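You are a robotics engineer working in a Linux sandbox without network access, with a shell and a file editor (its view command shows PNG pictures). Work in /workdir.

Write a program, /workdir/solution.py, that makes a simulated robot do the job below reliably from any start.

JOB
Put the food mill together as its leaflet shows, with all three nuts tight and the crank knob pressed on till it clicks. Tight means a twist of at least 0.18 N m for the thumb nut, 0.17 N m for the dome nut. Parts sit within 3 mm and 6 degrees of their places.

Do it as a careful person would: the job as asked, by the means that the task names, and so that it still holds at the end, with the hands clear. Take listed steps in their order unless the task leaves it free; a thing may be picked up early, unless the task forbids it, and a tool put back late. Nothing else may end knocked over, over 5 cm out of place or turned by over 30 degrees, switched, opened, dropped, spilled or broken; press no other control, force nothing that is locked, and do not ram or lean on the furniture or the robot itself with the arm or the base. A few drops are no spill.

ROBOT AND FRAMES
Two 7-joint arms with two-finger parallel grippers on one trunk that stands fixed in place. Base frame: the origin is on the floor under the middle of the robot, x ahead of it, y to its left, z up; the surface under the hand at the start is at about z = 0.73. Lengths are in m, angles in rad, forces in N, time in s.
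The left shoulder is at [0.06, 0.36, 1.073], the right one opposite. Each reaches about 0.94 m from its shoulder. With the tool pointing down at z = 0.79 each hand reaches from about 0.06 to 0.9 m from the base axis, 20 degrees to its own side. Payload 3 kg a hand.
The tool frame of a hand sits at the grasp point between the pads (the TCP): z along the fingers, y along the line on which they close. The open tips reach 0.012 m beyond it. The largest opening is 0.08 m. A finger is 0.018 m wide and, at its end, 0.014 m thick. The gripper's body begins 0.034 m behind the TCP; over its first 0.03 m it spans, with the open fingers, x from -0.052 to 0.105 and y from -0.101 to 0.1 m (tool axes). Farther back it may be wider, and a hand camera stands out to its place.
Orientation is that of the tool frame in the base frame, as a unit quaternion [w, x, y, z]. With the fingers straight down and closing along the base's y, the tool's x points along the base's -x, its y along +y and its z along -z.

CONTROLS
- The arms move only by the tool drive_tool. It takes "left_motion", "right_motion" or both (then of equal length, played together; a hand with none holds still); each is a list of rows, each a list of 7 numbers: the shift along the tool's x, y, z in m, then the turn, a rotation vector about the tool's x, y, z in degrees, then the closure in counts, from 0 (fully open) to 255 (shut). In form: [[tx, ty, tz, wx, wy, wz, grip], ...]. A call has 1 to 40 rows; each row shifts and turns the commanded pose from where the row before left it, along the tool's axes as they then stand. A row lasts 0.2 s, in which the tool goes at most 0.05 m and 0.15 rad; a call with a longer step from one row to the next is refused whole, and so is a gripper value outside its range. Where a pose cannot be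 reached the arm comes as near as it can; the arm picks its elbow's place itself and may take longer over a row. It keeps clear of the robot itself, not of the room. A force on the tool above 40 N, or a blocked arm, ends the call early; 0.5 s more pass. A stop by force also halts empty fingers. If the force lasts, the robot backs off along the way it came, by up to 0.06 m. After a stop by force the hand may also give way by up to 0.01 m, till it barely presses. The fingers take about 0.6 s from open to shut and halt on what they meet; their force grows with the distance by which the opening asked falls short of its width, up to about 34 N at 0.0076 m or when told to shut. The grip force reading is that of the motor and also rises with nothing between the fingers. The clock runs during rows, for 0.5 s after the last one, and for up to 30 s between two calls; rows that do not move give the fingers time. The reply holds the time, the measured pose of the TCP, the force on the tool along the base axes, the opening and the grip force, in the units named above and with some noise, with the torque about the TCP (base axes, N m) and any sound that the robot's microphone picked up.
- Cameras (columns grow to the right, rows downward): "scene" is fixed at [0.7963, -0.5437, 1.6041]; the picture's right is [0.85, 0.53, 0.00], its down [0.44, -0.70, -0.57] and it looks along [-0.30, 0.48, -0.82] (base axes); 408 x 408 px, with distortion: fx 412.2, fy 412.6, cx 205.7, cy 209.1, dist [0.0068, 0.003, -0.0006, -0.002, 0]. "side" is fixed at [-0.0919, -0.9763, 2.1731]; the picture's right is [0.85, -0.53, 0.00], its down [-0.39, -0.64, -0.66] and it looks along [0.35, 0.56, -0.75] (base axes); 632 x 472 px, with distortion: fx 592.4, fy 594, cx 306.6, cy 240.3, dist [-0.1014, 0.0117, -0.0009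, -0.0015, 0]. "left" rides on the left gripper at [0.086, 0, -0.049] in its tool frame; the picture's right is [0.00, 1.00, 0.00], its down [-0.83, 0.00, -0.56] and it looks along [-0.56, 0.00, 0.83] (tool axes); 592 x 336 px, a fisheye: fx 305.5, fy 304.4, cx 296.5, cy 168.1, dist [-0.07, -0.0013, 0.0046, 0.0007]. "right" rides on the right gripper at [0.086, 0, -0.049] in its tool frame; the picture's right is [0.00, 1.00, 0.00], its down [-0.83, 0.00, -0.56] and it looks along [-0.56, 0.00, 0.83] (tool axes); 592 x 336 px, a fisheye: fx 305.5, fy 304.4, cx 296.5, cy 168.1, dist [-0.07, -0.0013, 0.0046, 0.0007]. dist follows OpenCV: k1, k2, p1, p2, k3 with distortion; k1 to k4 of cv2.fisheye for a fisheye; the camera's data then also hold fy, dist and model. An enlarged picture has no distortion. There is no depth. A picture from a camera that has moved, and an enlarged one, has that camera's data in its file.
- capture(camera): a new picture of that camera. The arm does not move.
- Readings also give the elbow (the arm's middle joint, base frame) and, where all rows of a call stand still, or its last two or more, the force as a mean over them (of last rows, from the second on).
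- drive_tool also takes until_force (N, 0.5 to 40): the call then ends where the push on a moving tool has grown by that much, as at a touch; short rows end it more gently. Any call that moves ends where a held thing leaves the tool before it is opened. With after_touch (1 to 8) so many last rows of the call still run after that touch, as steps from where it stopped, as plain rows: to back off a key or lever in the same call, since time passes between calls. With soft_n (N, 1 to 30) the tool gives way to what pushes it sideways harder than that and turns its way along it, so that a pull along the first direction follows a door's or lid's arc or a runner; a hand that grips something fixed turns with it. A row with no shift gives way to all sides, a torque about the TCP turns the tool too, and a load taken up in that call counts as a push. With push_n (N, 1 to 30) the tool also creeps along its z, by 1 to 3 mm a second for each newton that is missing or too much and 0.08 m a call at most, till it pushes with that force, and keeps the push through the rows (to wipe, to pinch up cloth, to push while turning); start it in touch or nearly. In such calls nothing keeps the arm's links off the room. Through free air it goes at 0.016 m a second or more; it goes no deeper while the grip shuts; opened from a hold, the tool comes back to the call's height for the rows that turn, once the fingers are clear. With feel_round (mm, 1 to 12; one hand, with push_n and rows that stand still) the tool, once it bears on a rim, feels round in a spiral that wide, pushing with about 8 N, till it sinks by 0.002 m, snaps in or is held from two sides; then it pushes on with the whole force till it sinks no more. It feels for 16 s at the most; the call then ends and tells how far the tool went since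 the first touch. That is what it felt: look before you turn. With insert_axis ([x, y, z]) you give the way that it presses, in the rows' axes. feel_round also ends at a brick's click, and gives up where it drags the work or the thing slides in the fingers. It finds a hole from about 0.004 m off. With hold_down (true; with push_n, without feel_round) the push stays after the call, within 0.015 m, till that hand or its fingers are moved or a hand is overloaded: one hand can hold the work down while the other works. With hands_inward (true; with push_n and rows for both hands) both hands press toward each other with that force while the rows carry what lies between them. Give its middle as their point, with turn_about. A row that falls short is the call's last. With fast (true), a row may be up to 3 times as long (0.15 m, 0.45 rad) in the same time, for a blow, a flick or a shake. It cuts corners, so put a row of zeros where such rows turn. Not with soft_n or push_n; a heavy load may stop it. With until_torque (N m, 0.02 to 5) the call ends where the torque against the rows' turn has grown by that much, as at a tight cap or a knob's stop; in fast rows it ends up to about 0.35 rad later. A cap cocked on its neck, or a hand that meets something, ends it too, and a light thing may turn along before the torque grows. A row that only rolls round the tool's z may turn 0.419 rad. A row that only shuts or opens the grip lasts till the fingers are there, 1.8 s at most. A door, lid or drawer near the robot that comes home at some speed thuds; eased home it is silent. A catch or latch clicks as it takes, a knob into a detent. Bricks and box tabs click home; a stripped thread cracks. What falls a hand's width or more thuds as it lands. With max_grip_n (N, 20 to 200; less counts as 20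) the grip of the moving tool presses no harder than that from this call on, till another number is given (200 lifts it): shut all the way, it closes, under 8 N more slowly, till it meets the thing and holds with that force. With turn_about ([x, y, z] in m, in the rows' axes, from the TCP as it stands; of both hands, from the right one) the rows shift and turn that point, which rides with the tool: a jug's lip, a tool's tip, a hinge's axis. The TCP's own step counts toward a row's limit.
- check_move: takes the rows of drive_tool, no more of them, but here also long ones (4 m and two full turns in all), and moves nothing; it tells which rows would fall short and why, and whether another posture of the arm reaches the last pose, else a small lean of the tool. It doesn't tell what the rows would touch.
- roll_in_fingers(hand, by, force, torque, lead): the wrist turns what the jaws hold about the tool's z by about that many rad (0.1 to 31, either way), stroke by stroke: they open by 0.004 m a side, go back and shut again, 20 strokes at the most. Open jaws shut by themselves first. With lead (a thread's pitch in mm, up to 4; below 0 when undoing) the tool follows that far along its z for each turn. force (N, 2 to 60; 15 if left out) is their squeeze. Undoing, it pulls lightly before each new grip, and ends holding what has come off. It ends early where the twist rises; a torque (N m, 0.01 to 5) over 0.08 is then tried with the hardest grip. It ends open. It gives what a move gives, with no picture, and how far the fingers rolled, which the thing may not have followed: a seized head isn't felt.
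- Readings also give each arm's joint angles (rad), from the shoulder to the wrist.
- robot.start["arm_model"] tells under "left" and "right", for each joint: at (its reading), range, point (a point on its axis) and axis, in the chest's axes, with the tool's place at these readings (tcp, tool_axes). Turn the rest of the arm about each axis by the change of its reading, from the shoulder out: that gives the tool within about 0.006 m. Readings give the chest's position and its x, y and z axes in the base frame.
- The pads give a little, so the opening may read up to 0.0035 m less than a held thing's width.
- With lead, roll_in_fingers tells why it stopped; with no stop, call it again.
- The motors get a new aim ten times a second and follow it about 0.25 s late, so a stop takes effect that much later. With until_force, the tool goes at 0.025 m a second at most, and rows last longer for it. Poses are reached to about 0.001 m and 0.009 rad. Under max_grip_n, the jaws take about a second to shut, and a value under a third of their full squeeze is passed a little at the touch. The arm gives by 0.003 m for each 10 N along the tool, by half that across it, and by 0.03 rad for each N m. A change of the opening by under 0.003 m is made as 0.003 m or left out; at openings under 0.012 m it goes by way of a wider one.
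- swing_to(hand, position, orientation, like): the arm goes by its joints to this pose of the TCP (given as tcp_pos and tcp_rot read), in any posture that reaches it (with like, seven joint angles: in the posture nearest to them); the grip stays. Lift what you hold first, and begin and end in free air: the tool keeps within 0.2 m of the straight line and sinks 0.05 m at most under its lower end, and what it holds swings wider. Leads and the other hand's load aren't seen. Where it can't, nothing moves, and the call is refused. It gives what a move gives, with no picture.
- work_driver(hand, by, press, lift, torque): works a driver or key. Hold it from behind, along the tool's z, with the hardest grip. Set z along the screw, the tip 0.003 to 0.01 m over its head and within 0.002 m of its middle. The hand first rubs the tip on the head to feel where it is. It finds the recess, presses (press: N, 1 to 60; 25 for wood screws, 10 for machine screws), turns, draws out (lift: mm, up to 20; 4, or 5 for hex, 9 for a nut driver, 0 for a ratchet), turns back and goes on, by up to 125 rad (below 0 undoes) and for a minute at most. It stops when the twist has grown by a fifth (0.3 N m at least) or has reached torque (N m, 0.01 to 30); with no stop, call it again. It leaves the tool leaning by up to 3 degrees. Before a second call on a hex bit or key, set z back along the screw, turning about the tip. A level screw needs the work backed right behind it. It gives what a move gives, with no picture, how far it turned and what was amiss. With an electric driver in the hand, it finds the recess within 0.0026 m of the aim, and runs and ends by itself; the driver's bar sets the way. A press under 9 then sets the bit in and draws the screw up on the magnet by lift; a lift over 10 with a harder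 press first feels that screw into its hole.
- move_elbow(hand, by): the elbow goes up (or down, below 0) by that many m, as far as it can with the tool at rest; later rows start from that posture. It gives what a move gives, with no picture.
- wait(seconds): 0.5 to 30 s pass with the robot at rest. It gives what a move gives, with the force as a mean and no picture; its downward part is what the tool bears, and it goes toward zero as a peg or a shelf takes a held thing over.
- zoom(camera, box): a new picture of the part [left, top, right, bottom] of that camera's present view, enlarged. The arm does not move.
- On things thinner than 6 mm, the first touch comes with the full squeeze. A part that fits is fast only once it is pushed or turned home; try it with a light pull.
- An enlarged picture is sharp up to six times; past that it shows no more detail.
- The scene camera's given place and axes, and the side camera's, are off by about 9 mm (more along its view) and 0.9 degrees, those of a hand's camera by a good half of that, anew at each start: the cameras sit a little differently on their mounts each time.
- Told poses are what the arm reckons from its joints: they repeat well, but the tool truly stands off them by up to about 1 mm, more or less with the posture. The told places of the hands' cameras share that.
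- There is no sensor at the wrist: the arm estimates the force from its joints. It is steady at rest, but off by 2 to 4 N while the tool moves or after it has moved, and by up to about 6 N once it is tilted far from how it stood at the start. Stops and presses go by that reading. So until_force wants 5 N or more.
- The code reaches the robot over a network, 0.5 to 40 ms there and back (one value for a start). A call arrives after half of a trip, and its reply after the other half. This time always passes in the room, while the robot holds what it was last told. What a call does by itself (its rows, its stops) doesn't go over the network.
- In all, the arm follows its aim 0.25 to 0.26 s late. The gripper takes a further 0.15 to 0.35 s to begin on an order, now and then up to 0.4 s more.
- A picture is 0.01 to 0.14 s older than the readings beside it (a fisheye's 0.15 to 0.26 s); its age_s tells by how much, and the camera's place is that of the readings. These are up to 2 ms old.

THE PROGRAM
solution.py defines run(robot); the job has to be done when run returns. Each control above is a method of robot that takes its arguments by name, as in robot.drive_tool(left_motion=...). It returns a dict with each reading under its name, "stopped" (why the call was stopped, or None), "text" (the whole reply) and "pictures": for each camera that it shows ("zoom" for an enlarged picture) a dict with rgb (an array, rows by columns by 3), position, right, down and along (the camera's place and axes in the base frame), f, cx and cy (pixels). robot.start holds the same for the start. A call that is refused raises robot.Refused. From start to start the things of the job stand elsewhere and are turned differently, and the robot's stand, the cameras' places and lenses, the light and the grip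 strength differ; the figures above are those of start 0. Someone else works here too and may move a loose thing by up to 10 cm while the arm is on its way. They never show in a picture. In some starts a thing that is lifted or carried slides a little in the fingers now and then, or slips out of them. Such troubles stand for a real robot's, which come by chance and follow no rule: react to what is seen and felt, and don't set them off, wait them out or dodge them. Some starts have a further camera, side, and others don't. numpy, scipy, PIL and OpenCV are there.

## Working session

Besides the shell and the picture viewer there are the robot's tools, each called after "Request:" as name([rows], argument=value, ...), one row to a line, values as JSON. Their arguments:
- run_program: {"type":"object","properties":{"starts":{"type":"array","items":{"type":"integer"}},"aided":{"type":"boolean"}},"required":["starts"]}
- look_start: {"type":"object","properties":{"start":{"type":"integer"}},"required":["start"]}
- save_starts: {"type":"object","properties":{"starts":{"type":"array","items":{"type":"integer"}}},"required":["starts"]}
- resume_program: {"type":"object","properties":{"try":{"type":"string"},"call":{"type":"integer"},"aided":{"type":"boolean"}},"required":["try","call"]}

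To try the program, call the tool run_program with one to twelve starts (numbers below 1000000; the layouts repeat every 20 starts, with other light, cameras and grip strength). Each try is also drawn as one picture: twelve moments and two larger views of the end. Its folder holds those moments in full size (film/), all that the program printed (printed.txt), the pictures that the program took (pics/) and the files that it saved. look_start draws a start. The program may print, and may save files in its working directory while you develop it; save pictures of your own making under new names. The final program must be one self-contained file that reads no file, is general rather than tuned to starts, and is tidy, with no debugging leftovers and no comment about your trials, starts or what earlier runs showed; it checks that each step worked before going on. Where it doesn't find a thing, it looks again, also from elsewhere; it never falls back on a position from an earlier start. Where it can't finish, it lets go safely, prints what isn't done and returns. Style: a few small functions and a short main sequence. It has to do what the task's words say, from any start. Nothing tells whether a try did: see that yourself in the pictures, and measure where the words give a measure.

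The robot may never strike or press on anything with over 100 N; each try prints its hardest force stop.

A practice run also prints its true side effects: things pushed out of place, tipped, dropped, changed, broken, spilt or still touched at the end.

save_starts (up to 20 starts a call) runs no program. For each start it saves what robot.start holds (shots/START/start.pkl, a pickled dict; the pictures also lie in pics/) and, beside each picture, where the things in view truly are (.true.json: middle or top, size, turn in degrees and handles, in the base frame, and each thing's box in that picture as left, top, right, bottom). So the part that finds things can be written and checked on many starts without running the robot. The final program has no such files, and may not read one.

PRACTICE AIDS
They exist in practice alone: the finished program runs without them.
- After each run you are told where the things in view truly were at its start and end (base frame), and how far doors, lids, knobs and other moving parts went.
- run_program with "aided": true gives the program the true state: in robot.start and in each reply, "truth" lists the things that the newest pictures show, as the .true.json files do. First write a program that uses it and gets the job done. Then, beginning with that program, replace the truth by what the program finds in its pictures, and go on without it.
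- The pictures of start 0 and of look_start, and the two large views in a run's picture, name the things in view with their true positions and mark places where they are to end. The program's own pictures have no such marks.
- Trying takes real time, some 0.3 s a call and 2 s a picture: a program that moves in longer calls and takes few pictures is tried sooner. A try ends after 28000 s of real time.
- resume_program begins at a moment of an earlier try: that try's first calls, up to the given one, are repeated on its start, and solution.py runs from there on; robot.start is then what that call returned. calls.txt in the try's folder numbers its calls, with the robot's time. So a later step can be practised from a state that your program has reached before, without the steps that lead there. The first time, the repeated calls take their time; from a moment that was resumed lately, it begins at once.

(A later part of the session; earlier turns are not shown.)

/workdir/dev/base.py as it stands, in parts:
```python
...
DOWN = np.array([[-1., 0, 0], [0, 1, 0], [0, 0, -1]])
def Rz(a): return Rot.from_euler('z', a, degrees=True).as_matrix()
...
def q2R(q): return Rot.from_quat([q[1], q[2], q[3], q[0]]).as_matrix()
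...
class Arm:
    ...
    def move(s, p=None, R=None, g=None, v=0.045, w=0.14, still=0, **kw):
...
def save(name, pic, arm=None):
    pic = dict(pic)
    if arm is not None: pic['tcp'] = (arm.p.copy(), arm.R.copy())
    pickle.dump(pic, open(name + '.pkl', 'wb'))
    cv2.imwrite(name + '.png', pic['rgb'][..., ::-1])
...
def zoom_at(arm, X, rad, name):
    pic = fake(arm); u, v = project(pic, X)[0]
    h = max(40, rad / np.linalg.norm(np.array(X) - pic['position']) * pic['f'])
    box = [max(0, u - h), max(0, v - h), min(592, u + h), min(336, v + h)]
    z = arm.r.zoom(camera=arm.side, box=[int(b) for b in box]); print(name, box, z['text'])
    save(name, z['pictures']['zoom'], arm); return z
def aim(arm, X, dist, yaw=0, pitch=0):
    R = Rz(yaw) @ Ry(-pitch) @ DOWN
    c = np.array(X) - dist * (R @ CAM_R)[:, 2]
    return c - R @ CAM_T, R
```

View /workdir/v/a.png

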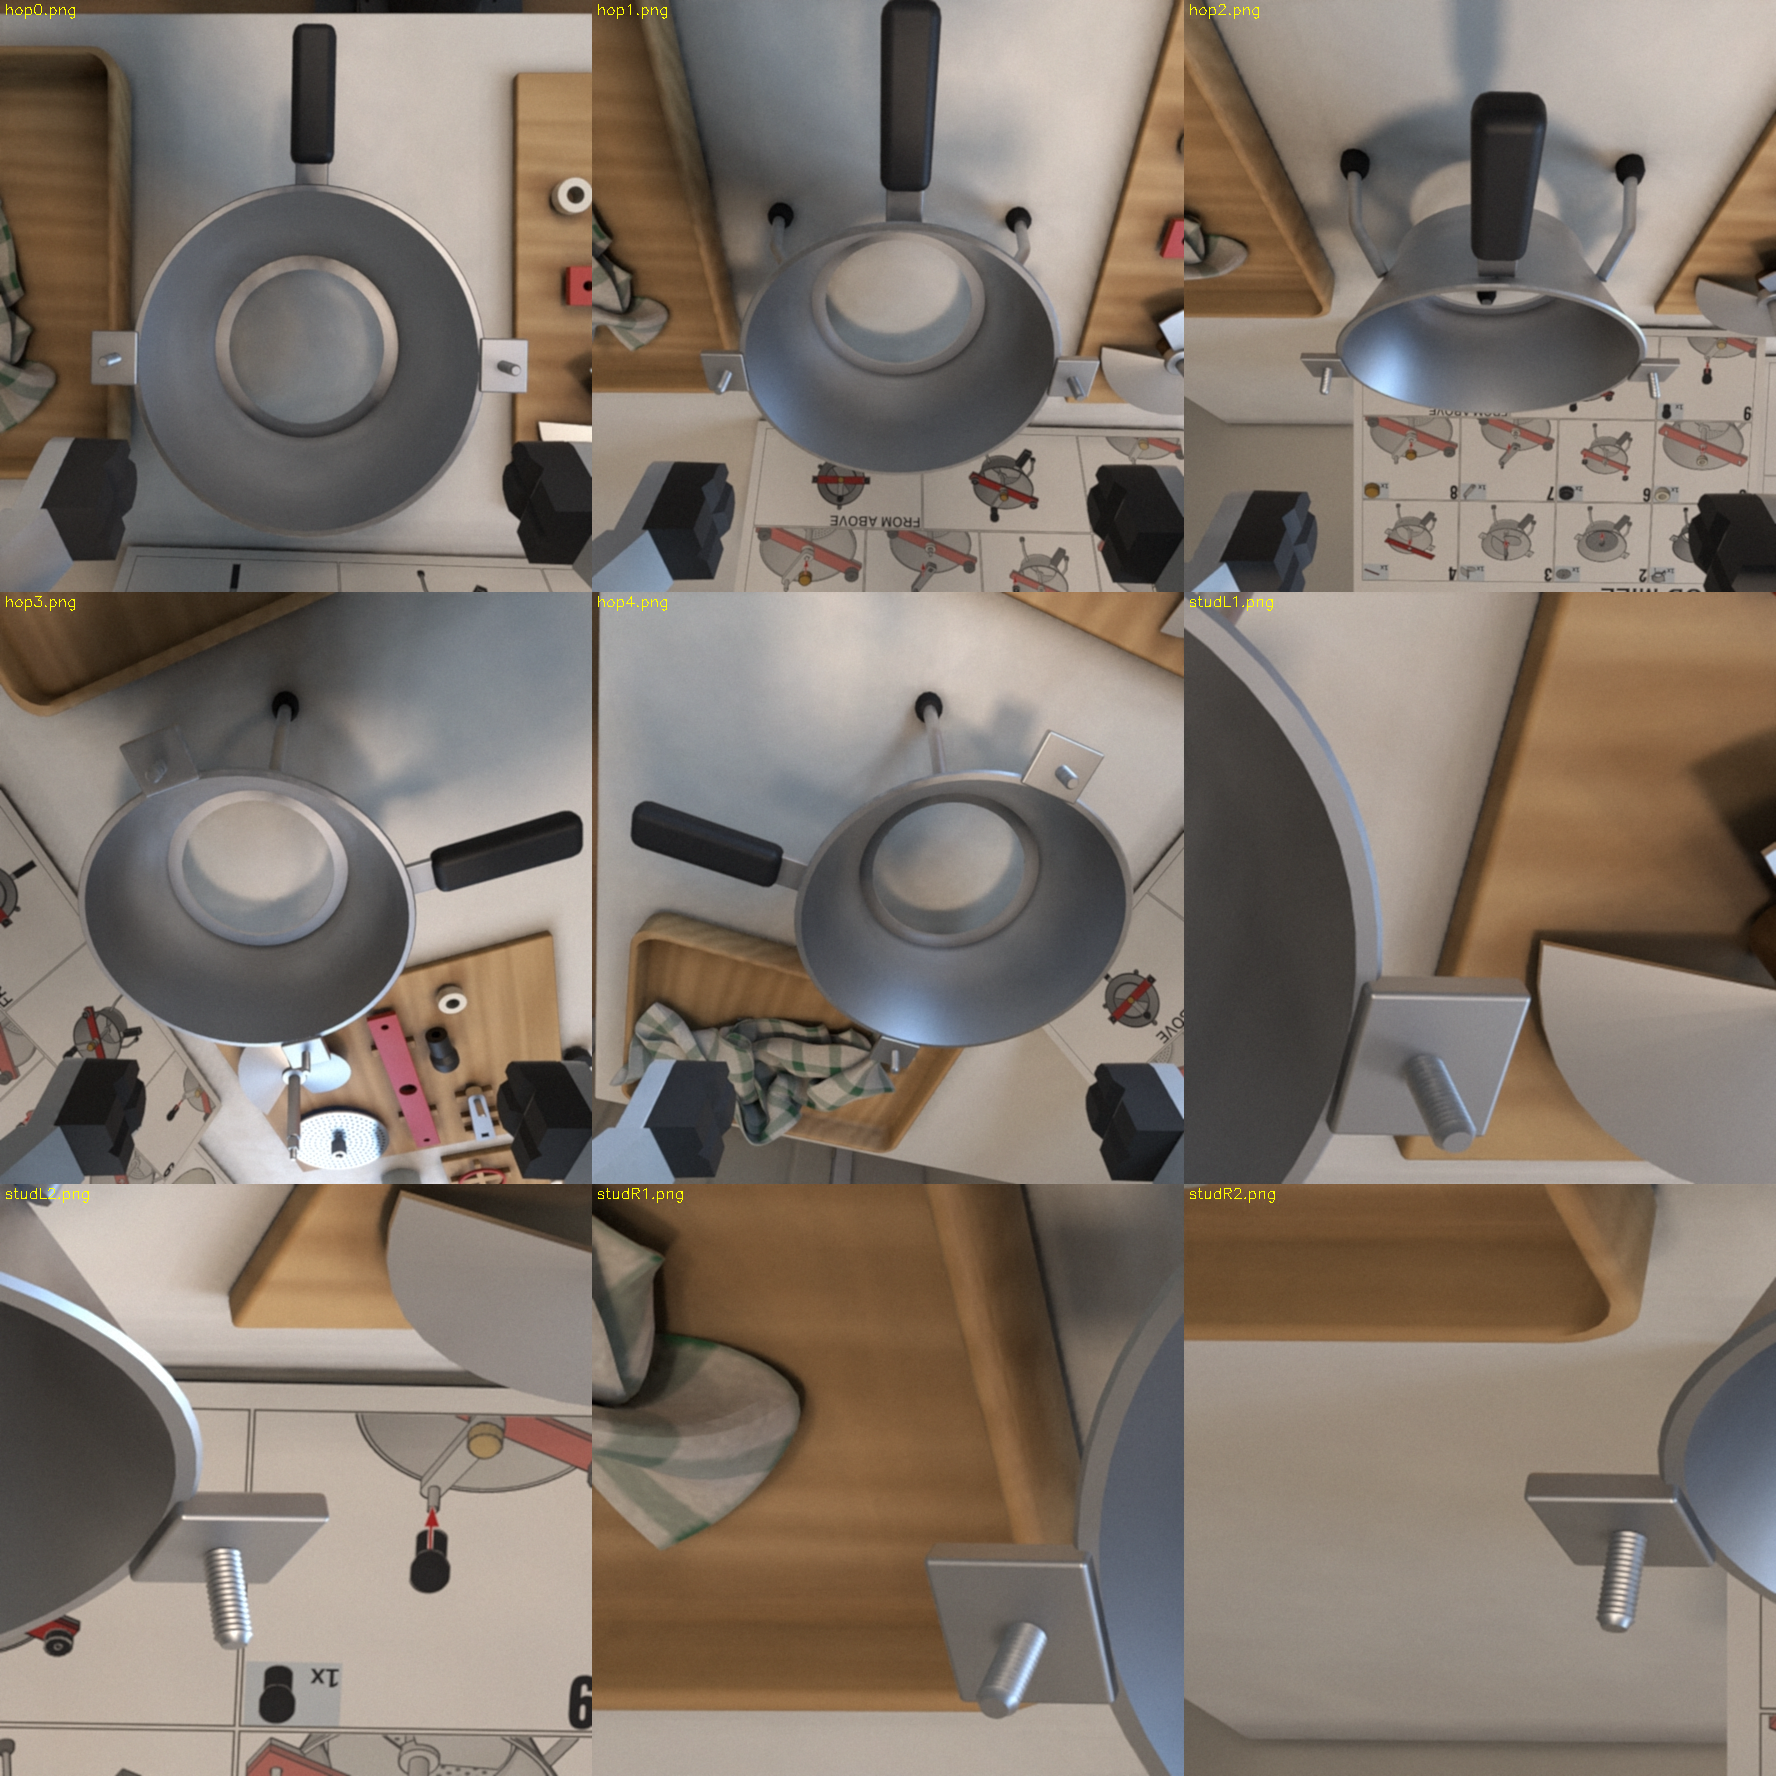

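View /workdir/v/b.png

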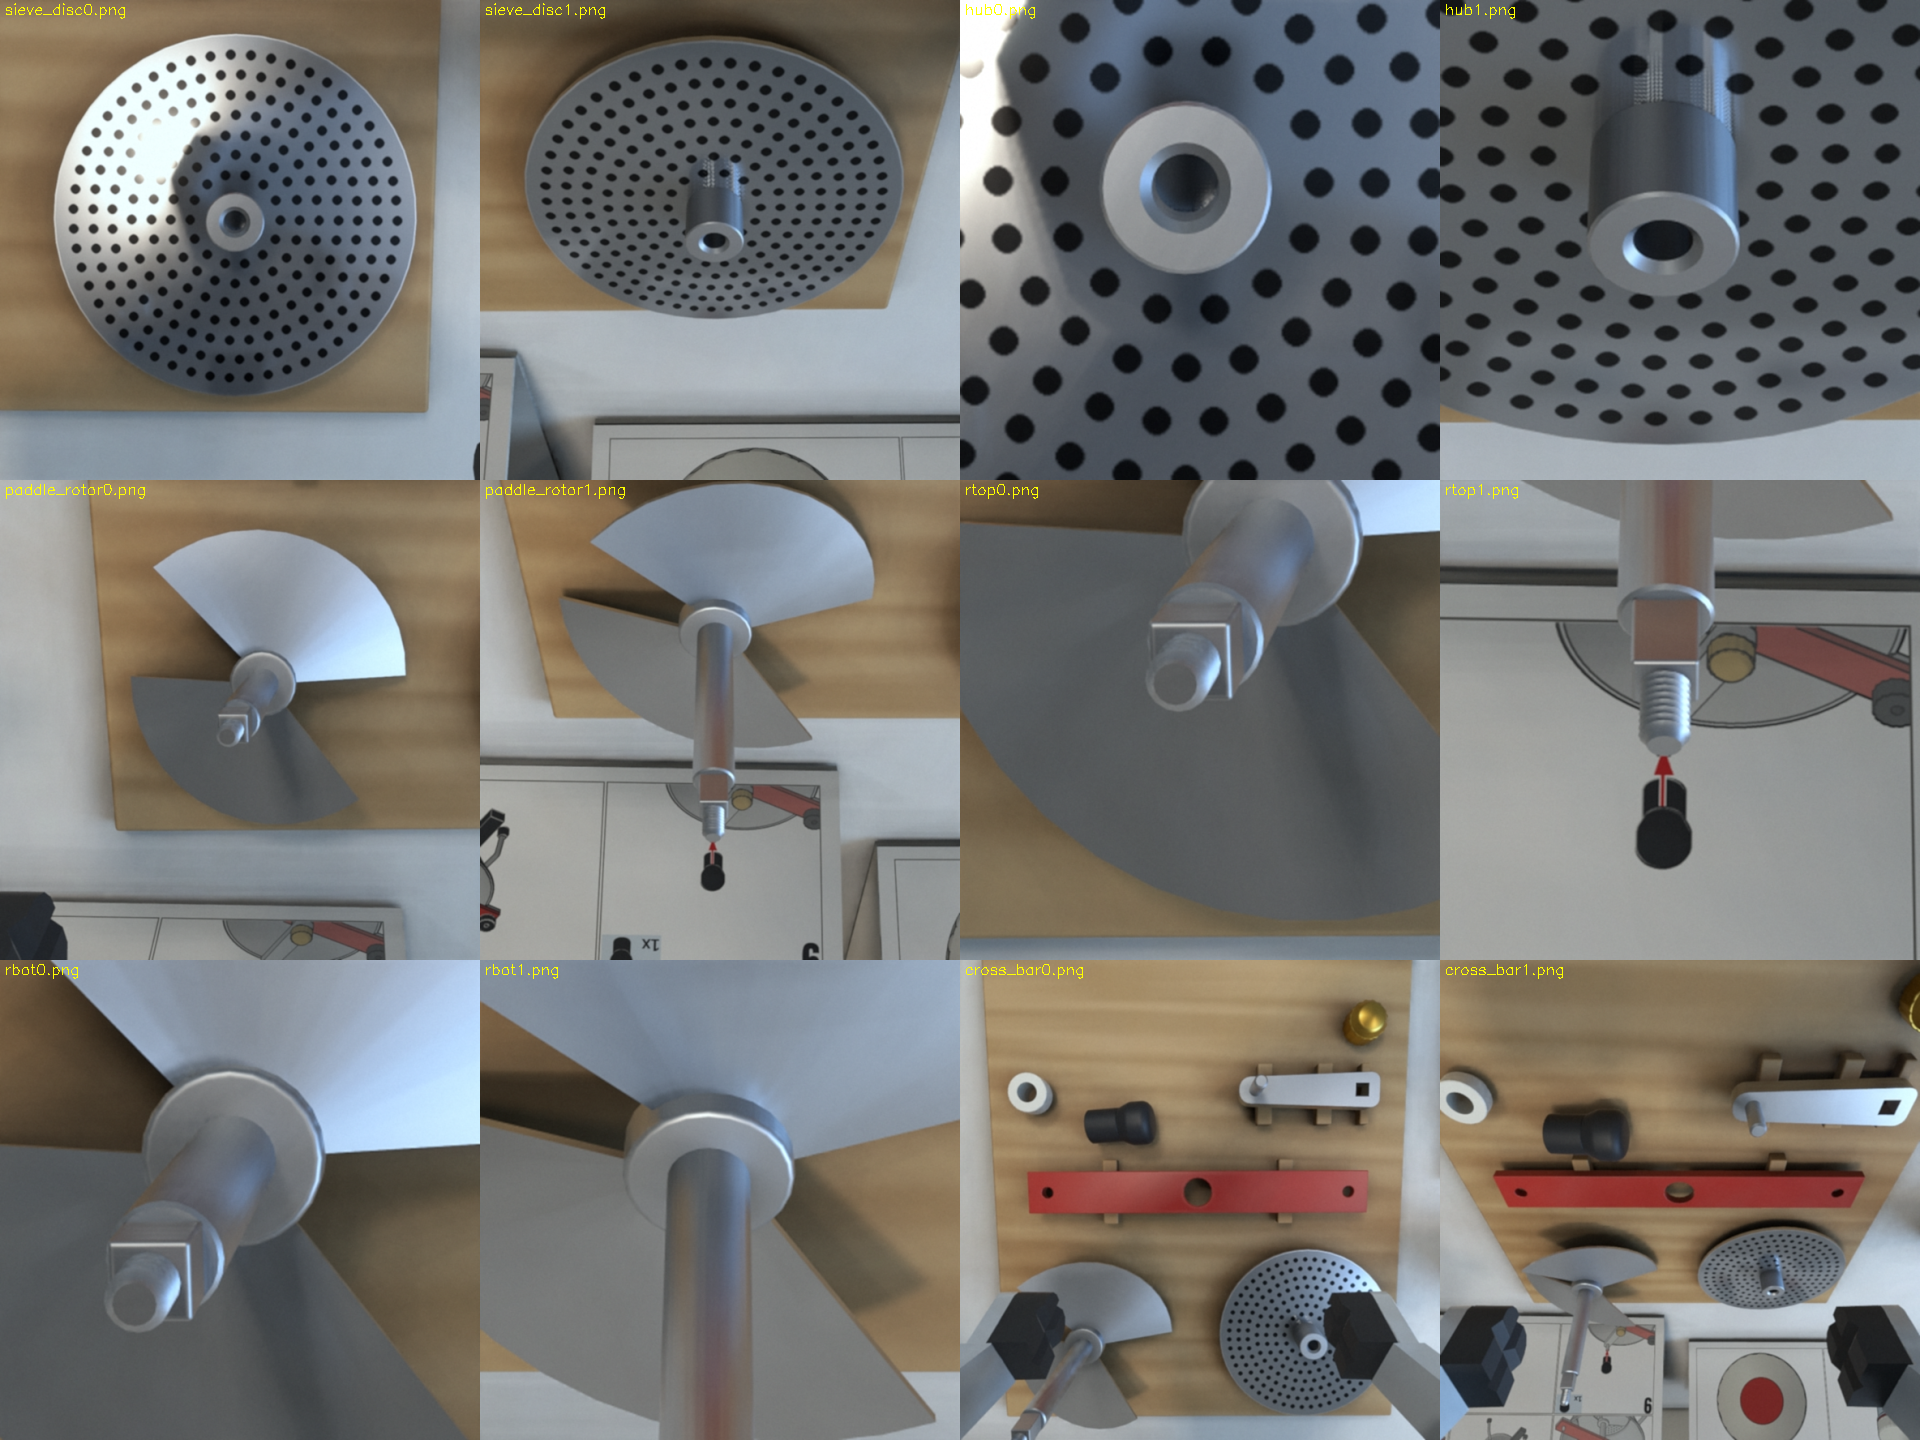

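View /workdir/v/c.png

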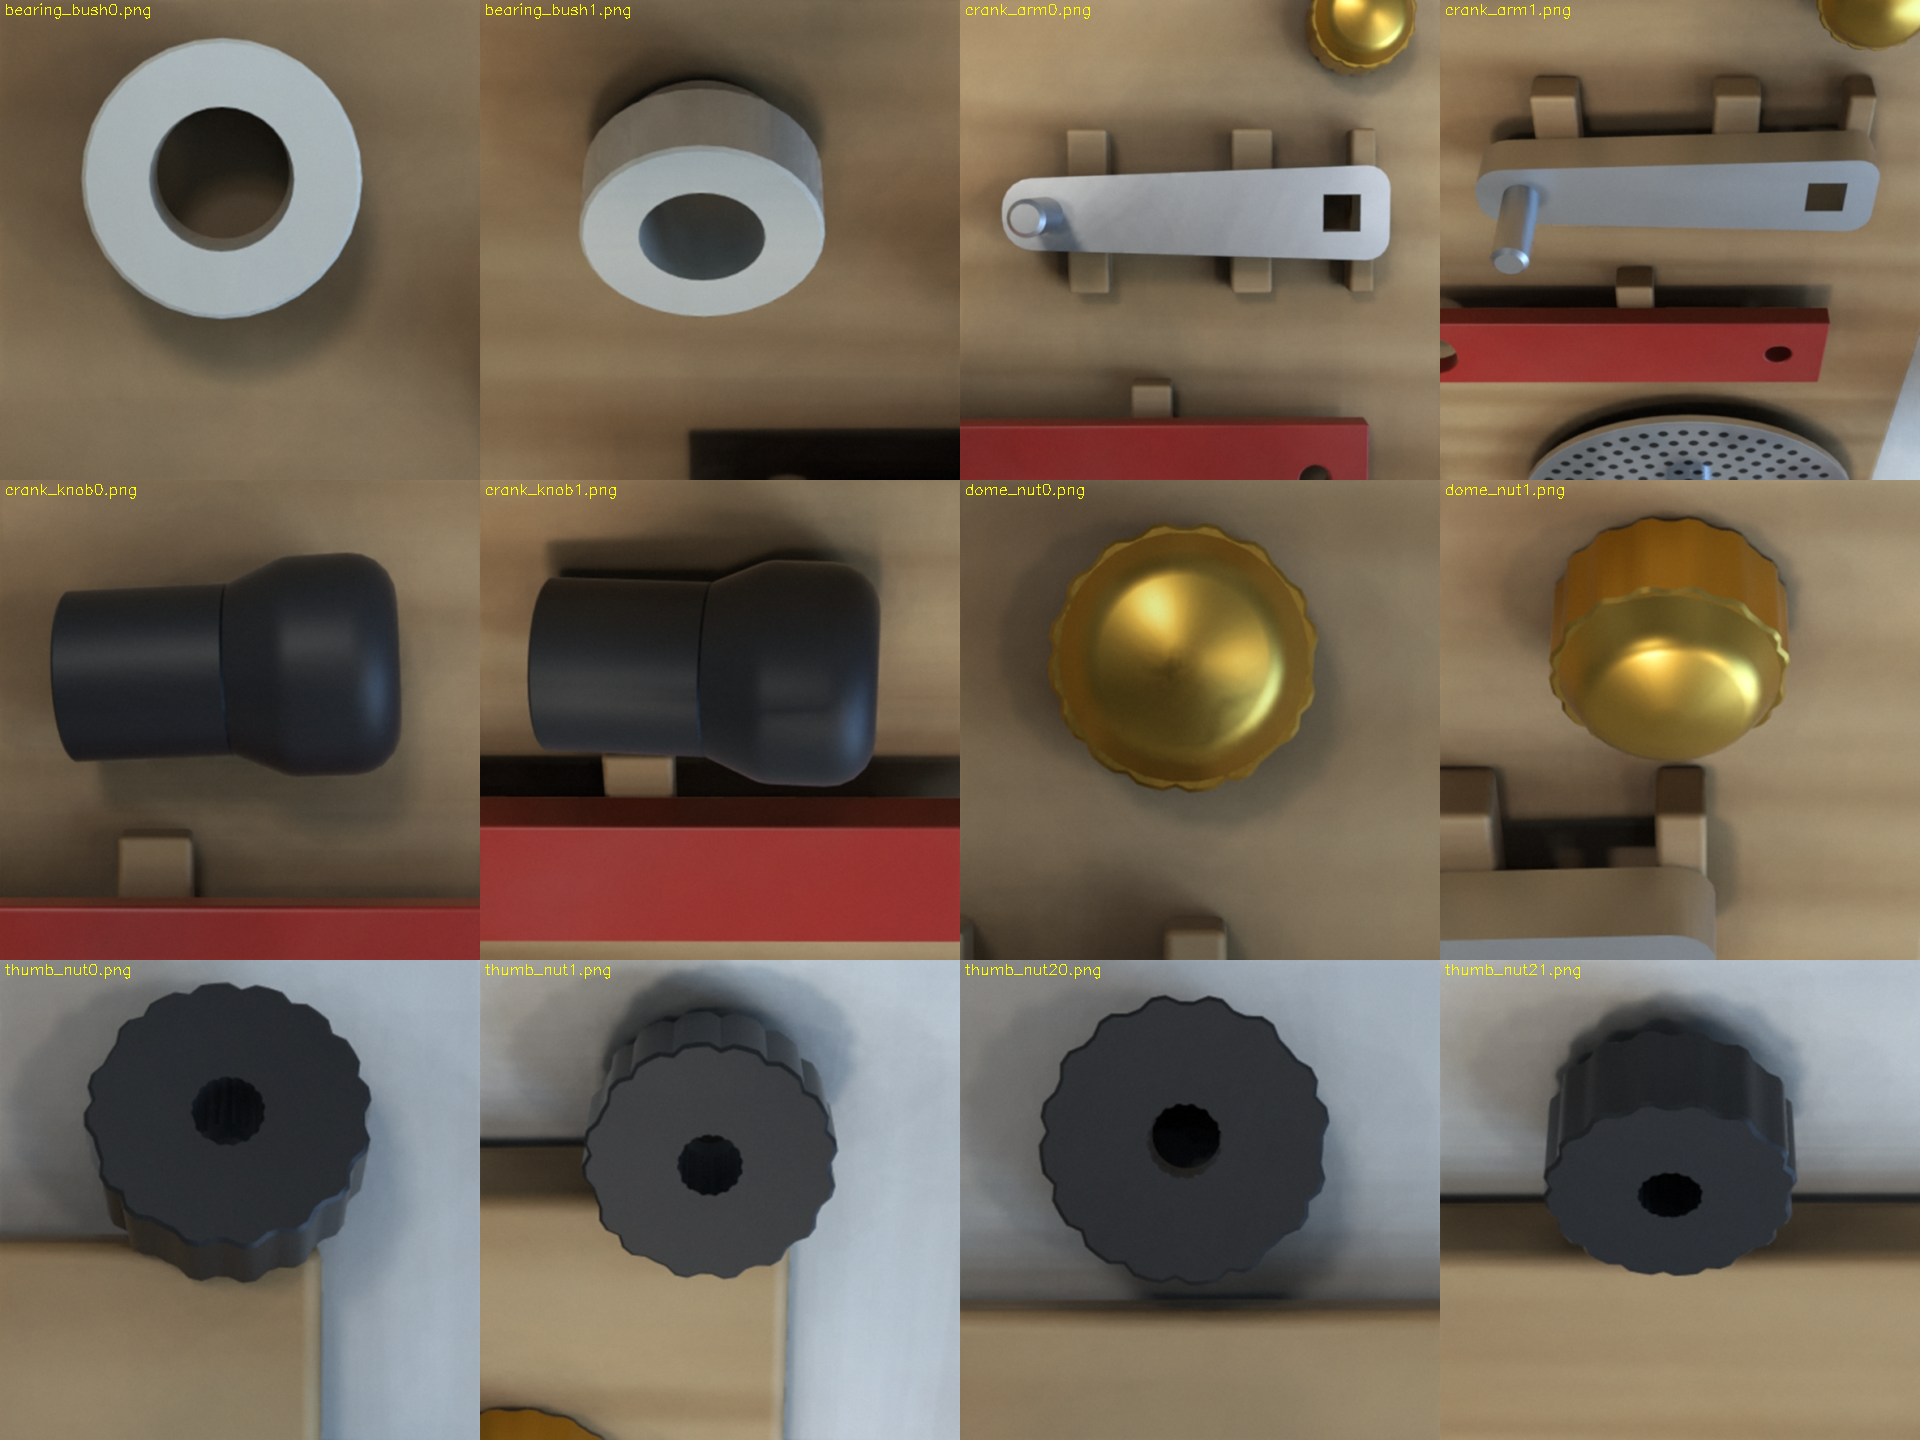

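```bash
cd /workdir; cat > dev/e3.py <<'EOF'
def run(robot):
    R = Arm(robot, 'right'); L = Arm(robot, 'left')
    np.set_printoptions(suppress=True, linewidth=200)
    rng = np.random.default_rng(0)
    # motion accuracy: track the ideal commanded pose
    p, Rm = R.p.copy(), R.R.copy()
    def step(d, rv=(0, 0, 0), n=1, still=0):
        nonlocal p, Rm
        rows = [[*(np.array(d) / n).tolist(), *(np.array(rv) / n).tolist(), 0]] * n + [[0] * 7] * still
        r = robot.drive_tool(right_motion=rows)
        for row in rows:
            p = p + Rm @ np.array(row[:3]); Rm = Rm @ Rot.from_rotvec(np.radians(row[3:6])).as_matrix()
        print(np.round(d, 4), rv, n, still, 'err mm', np.round(1000 * (np.array(r['right_tcp_pos']) - p), 1), 'deg', np.round(np.degrees(Rot.from_matrix(q2R(r['right_tcp_rot']) @ Rm.T).as_rotvec()), 2), r['right_force'], r['time_s'])
        return r
    step([0, 0, 0]); step([0, 0, .1], n=3); step([0, 0, 0]); step([0, 0, 0], still=5)
    for k in range(5): step([0, 0, .005], n=2)
    for k in range(5): step([0.0003, 0, 0])
    for k in range(5): step([-0.0003, 0, 0])
    for k in range(4): step([0, 0.0005, 0])
    for k in range(4): step([0, 0, .002])
    for k in range(8): step(rng.normal(size=3) * .03, n=3)
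    for k in range(3): step([0, 0, 0], (0, 0, 30), n=5)
    for k in range(3): step([0, 0, 0], (0, 0, -30), n=5)
    for k in range(4): step([0, 0, 0], (0, .2, 0))
    r = step([0, 0, 0]); R.p = np.array(r['right_tcp_pos']); R.R = q2R(r['right_tcp_rot'])
    print(robot.check_move(right_motion=[[0, 0, 0.1, 0, 0, 0, 0], [-0.5, 0, 0, 0, 0, 0, 0]]))
    print(robot.check_move(right_motion=[[0, 0, 0.1, 0, 0, 0, 0]]))
    R.move([0.45, -0.3, 1.05], DOWN)
    for g in (0, 100, 180, 255):
        R.move(g=g, still=4)
        c = robot.capture(camera='right'); save(f'fing{g}', c['pictures']['right'], R)
    for k, b in enumerate([[246, 236, 346, 336], [196, 300, 396, 336], [246, 280, 346, 380]]):
        try:
            z = robot.zoom(camera='right', box=b); print(z['text'], {a: b for a, b in z['pictures']['zoom'].items() if a != 'rgb'}); save(f'fz{k}', z['pictures']['zoom'], R)
        except robot.Refused as e: print('refused', e)
    R.move(g=0, still=4)
    for k, b in enumerate([[110, 236, 210, 336], [400, 236, 500, 336]]):
        z = robot.zoom(camera='right', box=b); save(f'fo{k}', z['pictures']['zoom'], R)
    # the right hand seen by the left camera
    R.move([0.45, -0.1, 1.0], DOWN)
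    X = np.array([0.45, -0.1, 1.06])
    L.move([0.45, 0.3, 1.12])
    L.move(*aim(L, X, 0.42, -90, 56), still=2)
    zoom_at(L, X, 0.14, 'hand0')
    zoom_at(L, X - [0, 0, .04], 0.04, 'hand0f')
    R.move(R=Rz(90) @ DOWN, still=2)
    zoom_at(L, X, 0.14, 'hand1')
    zoom_at(L, X - [0, 0, .04], 0.06, 'hand1f')
    R.move(g=180, still=4)
    zoom_at(L, X - [0, 0, .04], 0.04, 'hand2f')
EOF
cat dev/base.py dev/e3.py > solution.py
```

```text
(no output)
```

Request:
run_program(starts=[0], aided=true)

```text
start 0: the program ran to its end; ended at 66 s after 73 calls; force stops 0; side effects: none; picture: runs/004_start0/film.png
truly, at the start (base frame, m): mill hopper middle [0.581, -0.252, 0.799], turned -91.0 degrees; sieve disc middle [0.675, 0.125, 0.757], turned 90.0 degrees; paddle rotor middle [0.675, -0.025, 0.797], turned -90.0 degrees; cross bar middle [0.575, 0.05, 0.751], turned -90.0 degrees; bearing bush middle [0.51, -0.06, 0.747], turned 90.0 degrees; crank arm middle [0.51, 0.121, 0.763], turned -90.0 degrees; thumb nut middle [0.405, 0.186, 0.74], turned 80.0 degrees; thumb nut middle [0.399, 0.082, 0.737], turned -122.0 degrees; dome nut middle [0.464, 0.161, 0.748], turned -122.0 degrees; crank knob middle [0.531, 0.0, 0.753], turned -87.0 degrees; shaker beaker middle [0.63, 0.27, 0.796], turned -90.0 degrees; sealing ring middle [0.527, 0.275, 0.75], turned 90.0 degrees; mill parts board middle [0.58, 0.05, 0.744], turned -90.0 degrees; mixing wheel middle [0.442, 0.275, 0.754], turned 90.0 degrees; shaker lid middle [0.527, 0.368, 0.766], turned 90.0 degrees; drying board middle [0.487, 0.32, 0.739], turned -90.0 degrees
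truly, at the end (base frame, m): mill hopper middle [0.581, -0.252, 0.799], turned -91.0 degrees; sieve disc middle [0.675, 0.125, 0.757], turned 90.0 degrees; paddle rotor middle [0.675, -0.025, 0.797], turned -90.0 degrees; cross bar middle [0.575, 0.05, 0.751], turned -90.0 degrees; bearing bush middle [0.51, -0.06, 0.747], turned 90.0 degrees; crank arm middle [0.51, 0.121, 0.763], turned -90.0 degrees; thumb nut middle [0.405, 0.186, 0.74], turned 80.0 degrees; thumb nut middle [0.399, 0.082, 0.737], turned -122.0 degrees; dome nut middle [0.464, 0.161, 0.748], turned -122.0 degrees; crank knob middle [0.531, 0.0, 0.753], turned -87.0 degrees; mill parts board middle [0.58, 0.05, 0.744], turned -90.0 degrees; mixing wheel middle [0.442, 0.275, 0.754], turned 90.0 degrees; shaker beaker middle [0.63, 0.27, 0.796], turned -90.0 degrees; sealing ring middle [0.527, 0.275, 0.75], turned 90.0 degrees; shaker lid middle [0.527, 0.368, 0.766], turned 90.0 degrees; spout cap middle [0.442, 0.36, 0.748], turned 90.0 degrees
] op 0.08 None []
move right [ 0.4502 -0.3     1.0501] -> [ 0.4502 -0.3     1.0501] ang 0.0 F [-0.4, -1.0, -1.1] op 0.049 None []
move right [ 0.4502 -0.3     1.0501] -> [ 0.4502 -0.3     1.0501] ang 0.0 F [-0.4, -1.0, -1.1] op 0.024 None []
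move right [ 0.4502 -0.3     1.0501] -> [ 0.4502 -0.3     1.0501] ang 0.0 F [-0.4, -1.0, -1.2] op 0.0 None []
4.68 times; it has an f, cx and cy of its own {'position': array([ 0.365 , -0.2996,  1.0994]), 'right': array([ 0.0027,  1.    , -0.0002]), 'down': array([ 0.8277, -0.0022,  0.5612]), 'along': array([ 0.5612, -0.0017, -0.8277]), 'f': 1430.7, 'cx': 298.8, 'cy': -326.0, 'age_s': 0.233}
2.44 times; it has an f, cx and cy of its own {'position': array([ 0.365 , -0.2996,  1.0994]), 'right': array([ 0.0027,  1.    , -0.0002]), 'down': array([ 0.8277, -0.0022,  0.5612]), 'along': array([ 0.5612, -0.0017, -0.8277]), 'f': 745.1, 'cx': 297.5, 'cy': -128.7, 'age_s': 0.229}
refused 380 is not a number from 0 to 336
move right [ 0.4502 -0.3     1.0501] -> [ 0.4502 -0.3     1.0501] ang 0.0 F [-0.4, -1.0, -1.1] op 0.08 None []
move right [ 0.45 -0.1   1.  ] -> [ 0.4491 -0.0998  0.9998] ang 0.34 F [-1.8, -1.0, -1.2] op 0.08 None []
move left [0.45 0.3  1.12] -> [0.4488 0.3002 1.1199] ang 0.26 F [1.1, -0.7, 0.3] op 0.08 None []
move left [0.45   0.2313 1.1021] -> [0.4508 0.2313 1.1015] ang 0.39 F [-1.0, -1.2, 0.4] op 0.08 None []
hand0 [np.float64(194.16613731156087), np.float64(67.8176938144657), np.float64(397.7276879619095), np.float64(271.37924446481435)] 2.62 times; it has an f, cx and cy of its own
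hand0f [np.float64(256.09577830927424), np.float64(100.71326978304415), np.float64(336.09577830927424), np.float64(180.71326978304415)] 7.19 times; it has an f, cx and cy of its own
move right [ 0.4491 -0.0998  0.9998] -> [ 0.4495 -0.0996  0.9997] ang 0.4 F [-0.5, 0.2, -0.1] op 0.08 None []
hand1 [np.float64(194.16613731156087), np.float64(67.8176938144657), np.float64(397.7276879619095), np.float64(271.37924446481435)] 2.62 times; it has an f, cx and cy of its own
hand1f [np.float64(252.6522949705985), np.float64(97.2697864443684), np.float64(339.53926164794996), np.float64(184.1567531217199)] 6.60 times; it has an f, cx and cy of its own
move right [ 0.4495 -0.0996  0.9997] -> [ 0.4495 -0.0996  0.9997] ang 0.0 F [-0.6, 0.2, 0.0] op 0.0231 None []
hand2f [np.float64(256.09577830927424), np.float64(100.71326978304415), np.float64(336.09577830927424), np.float64(180.71326978304415)] 7.19 times; it has an f, cx and cy of its own
```

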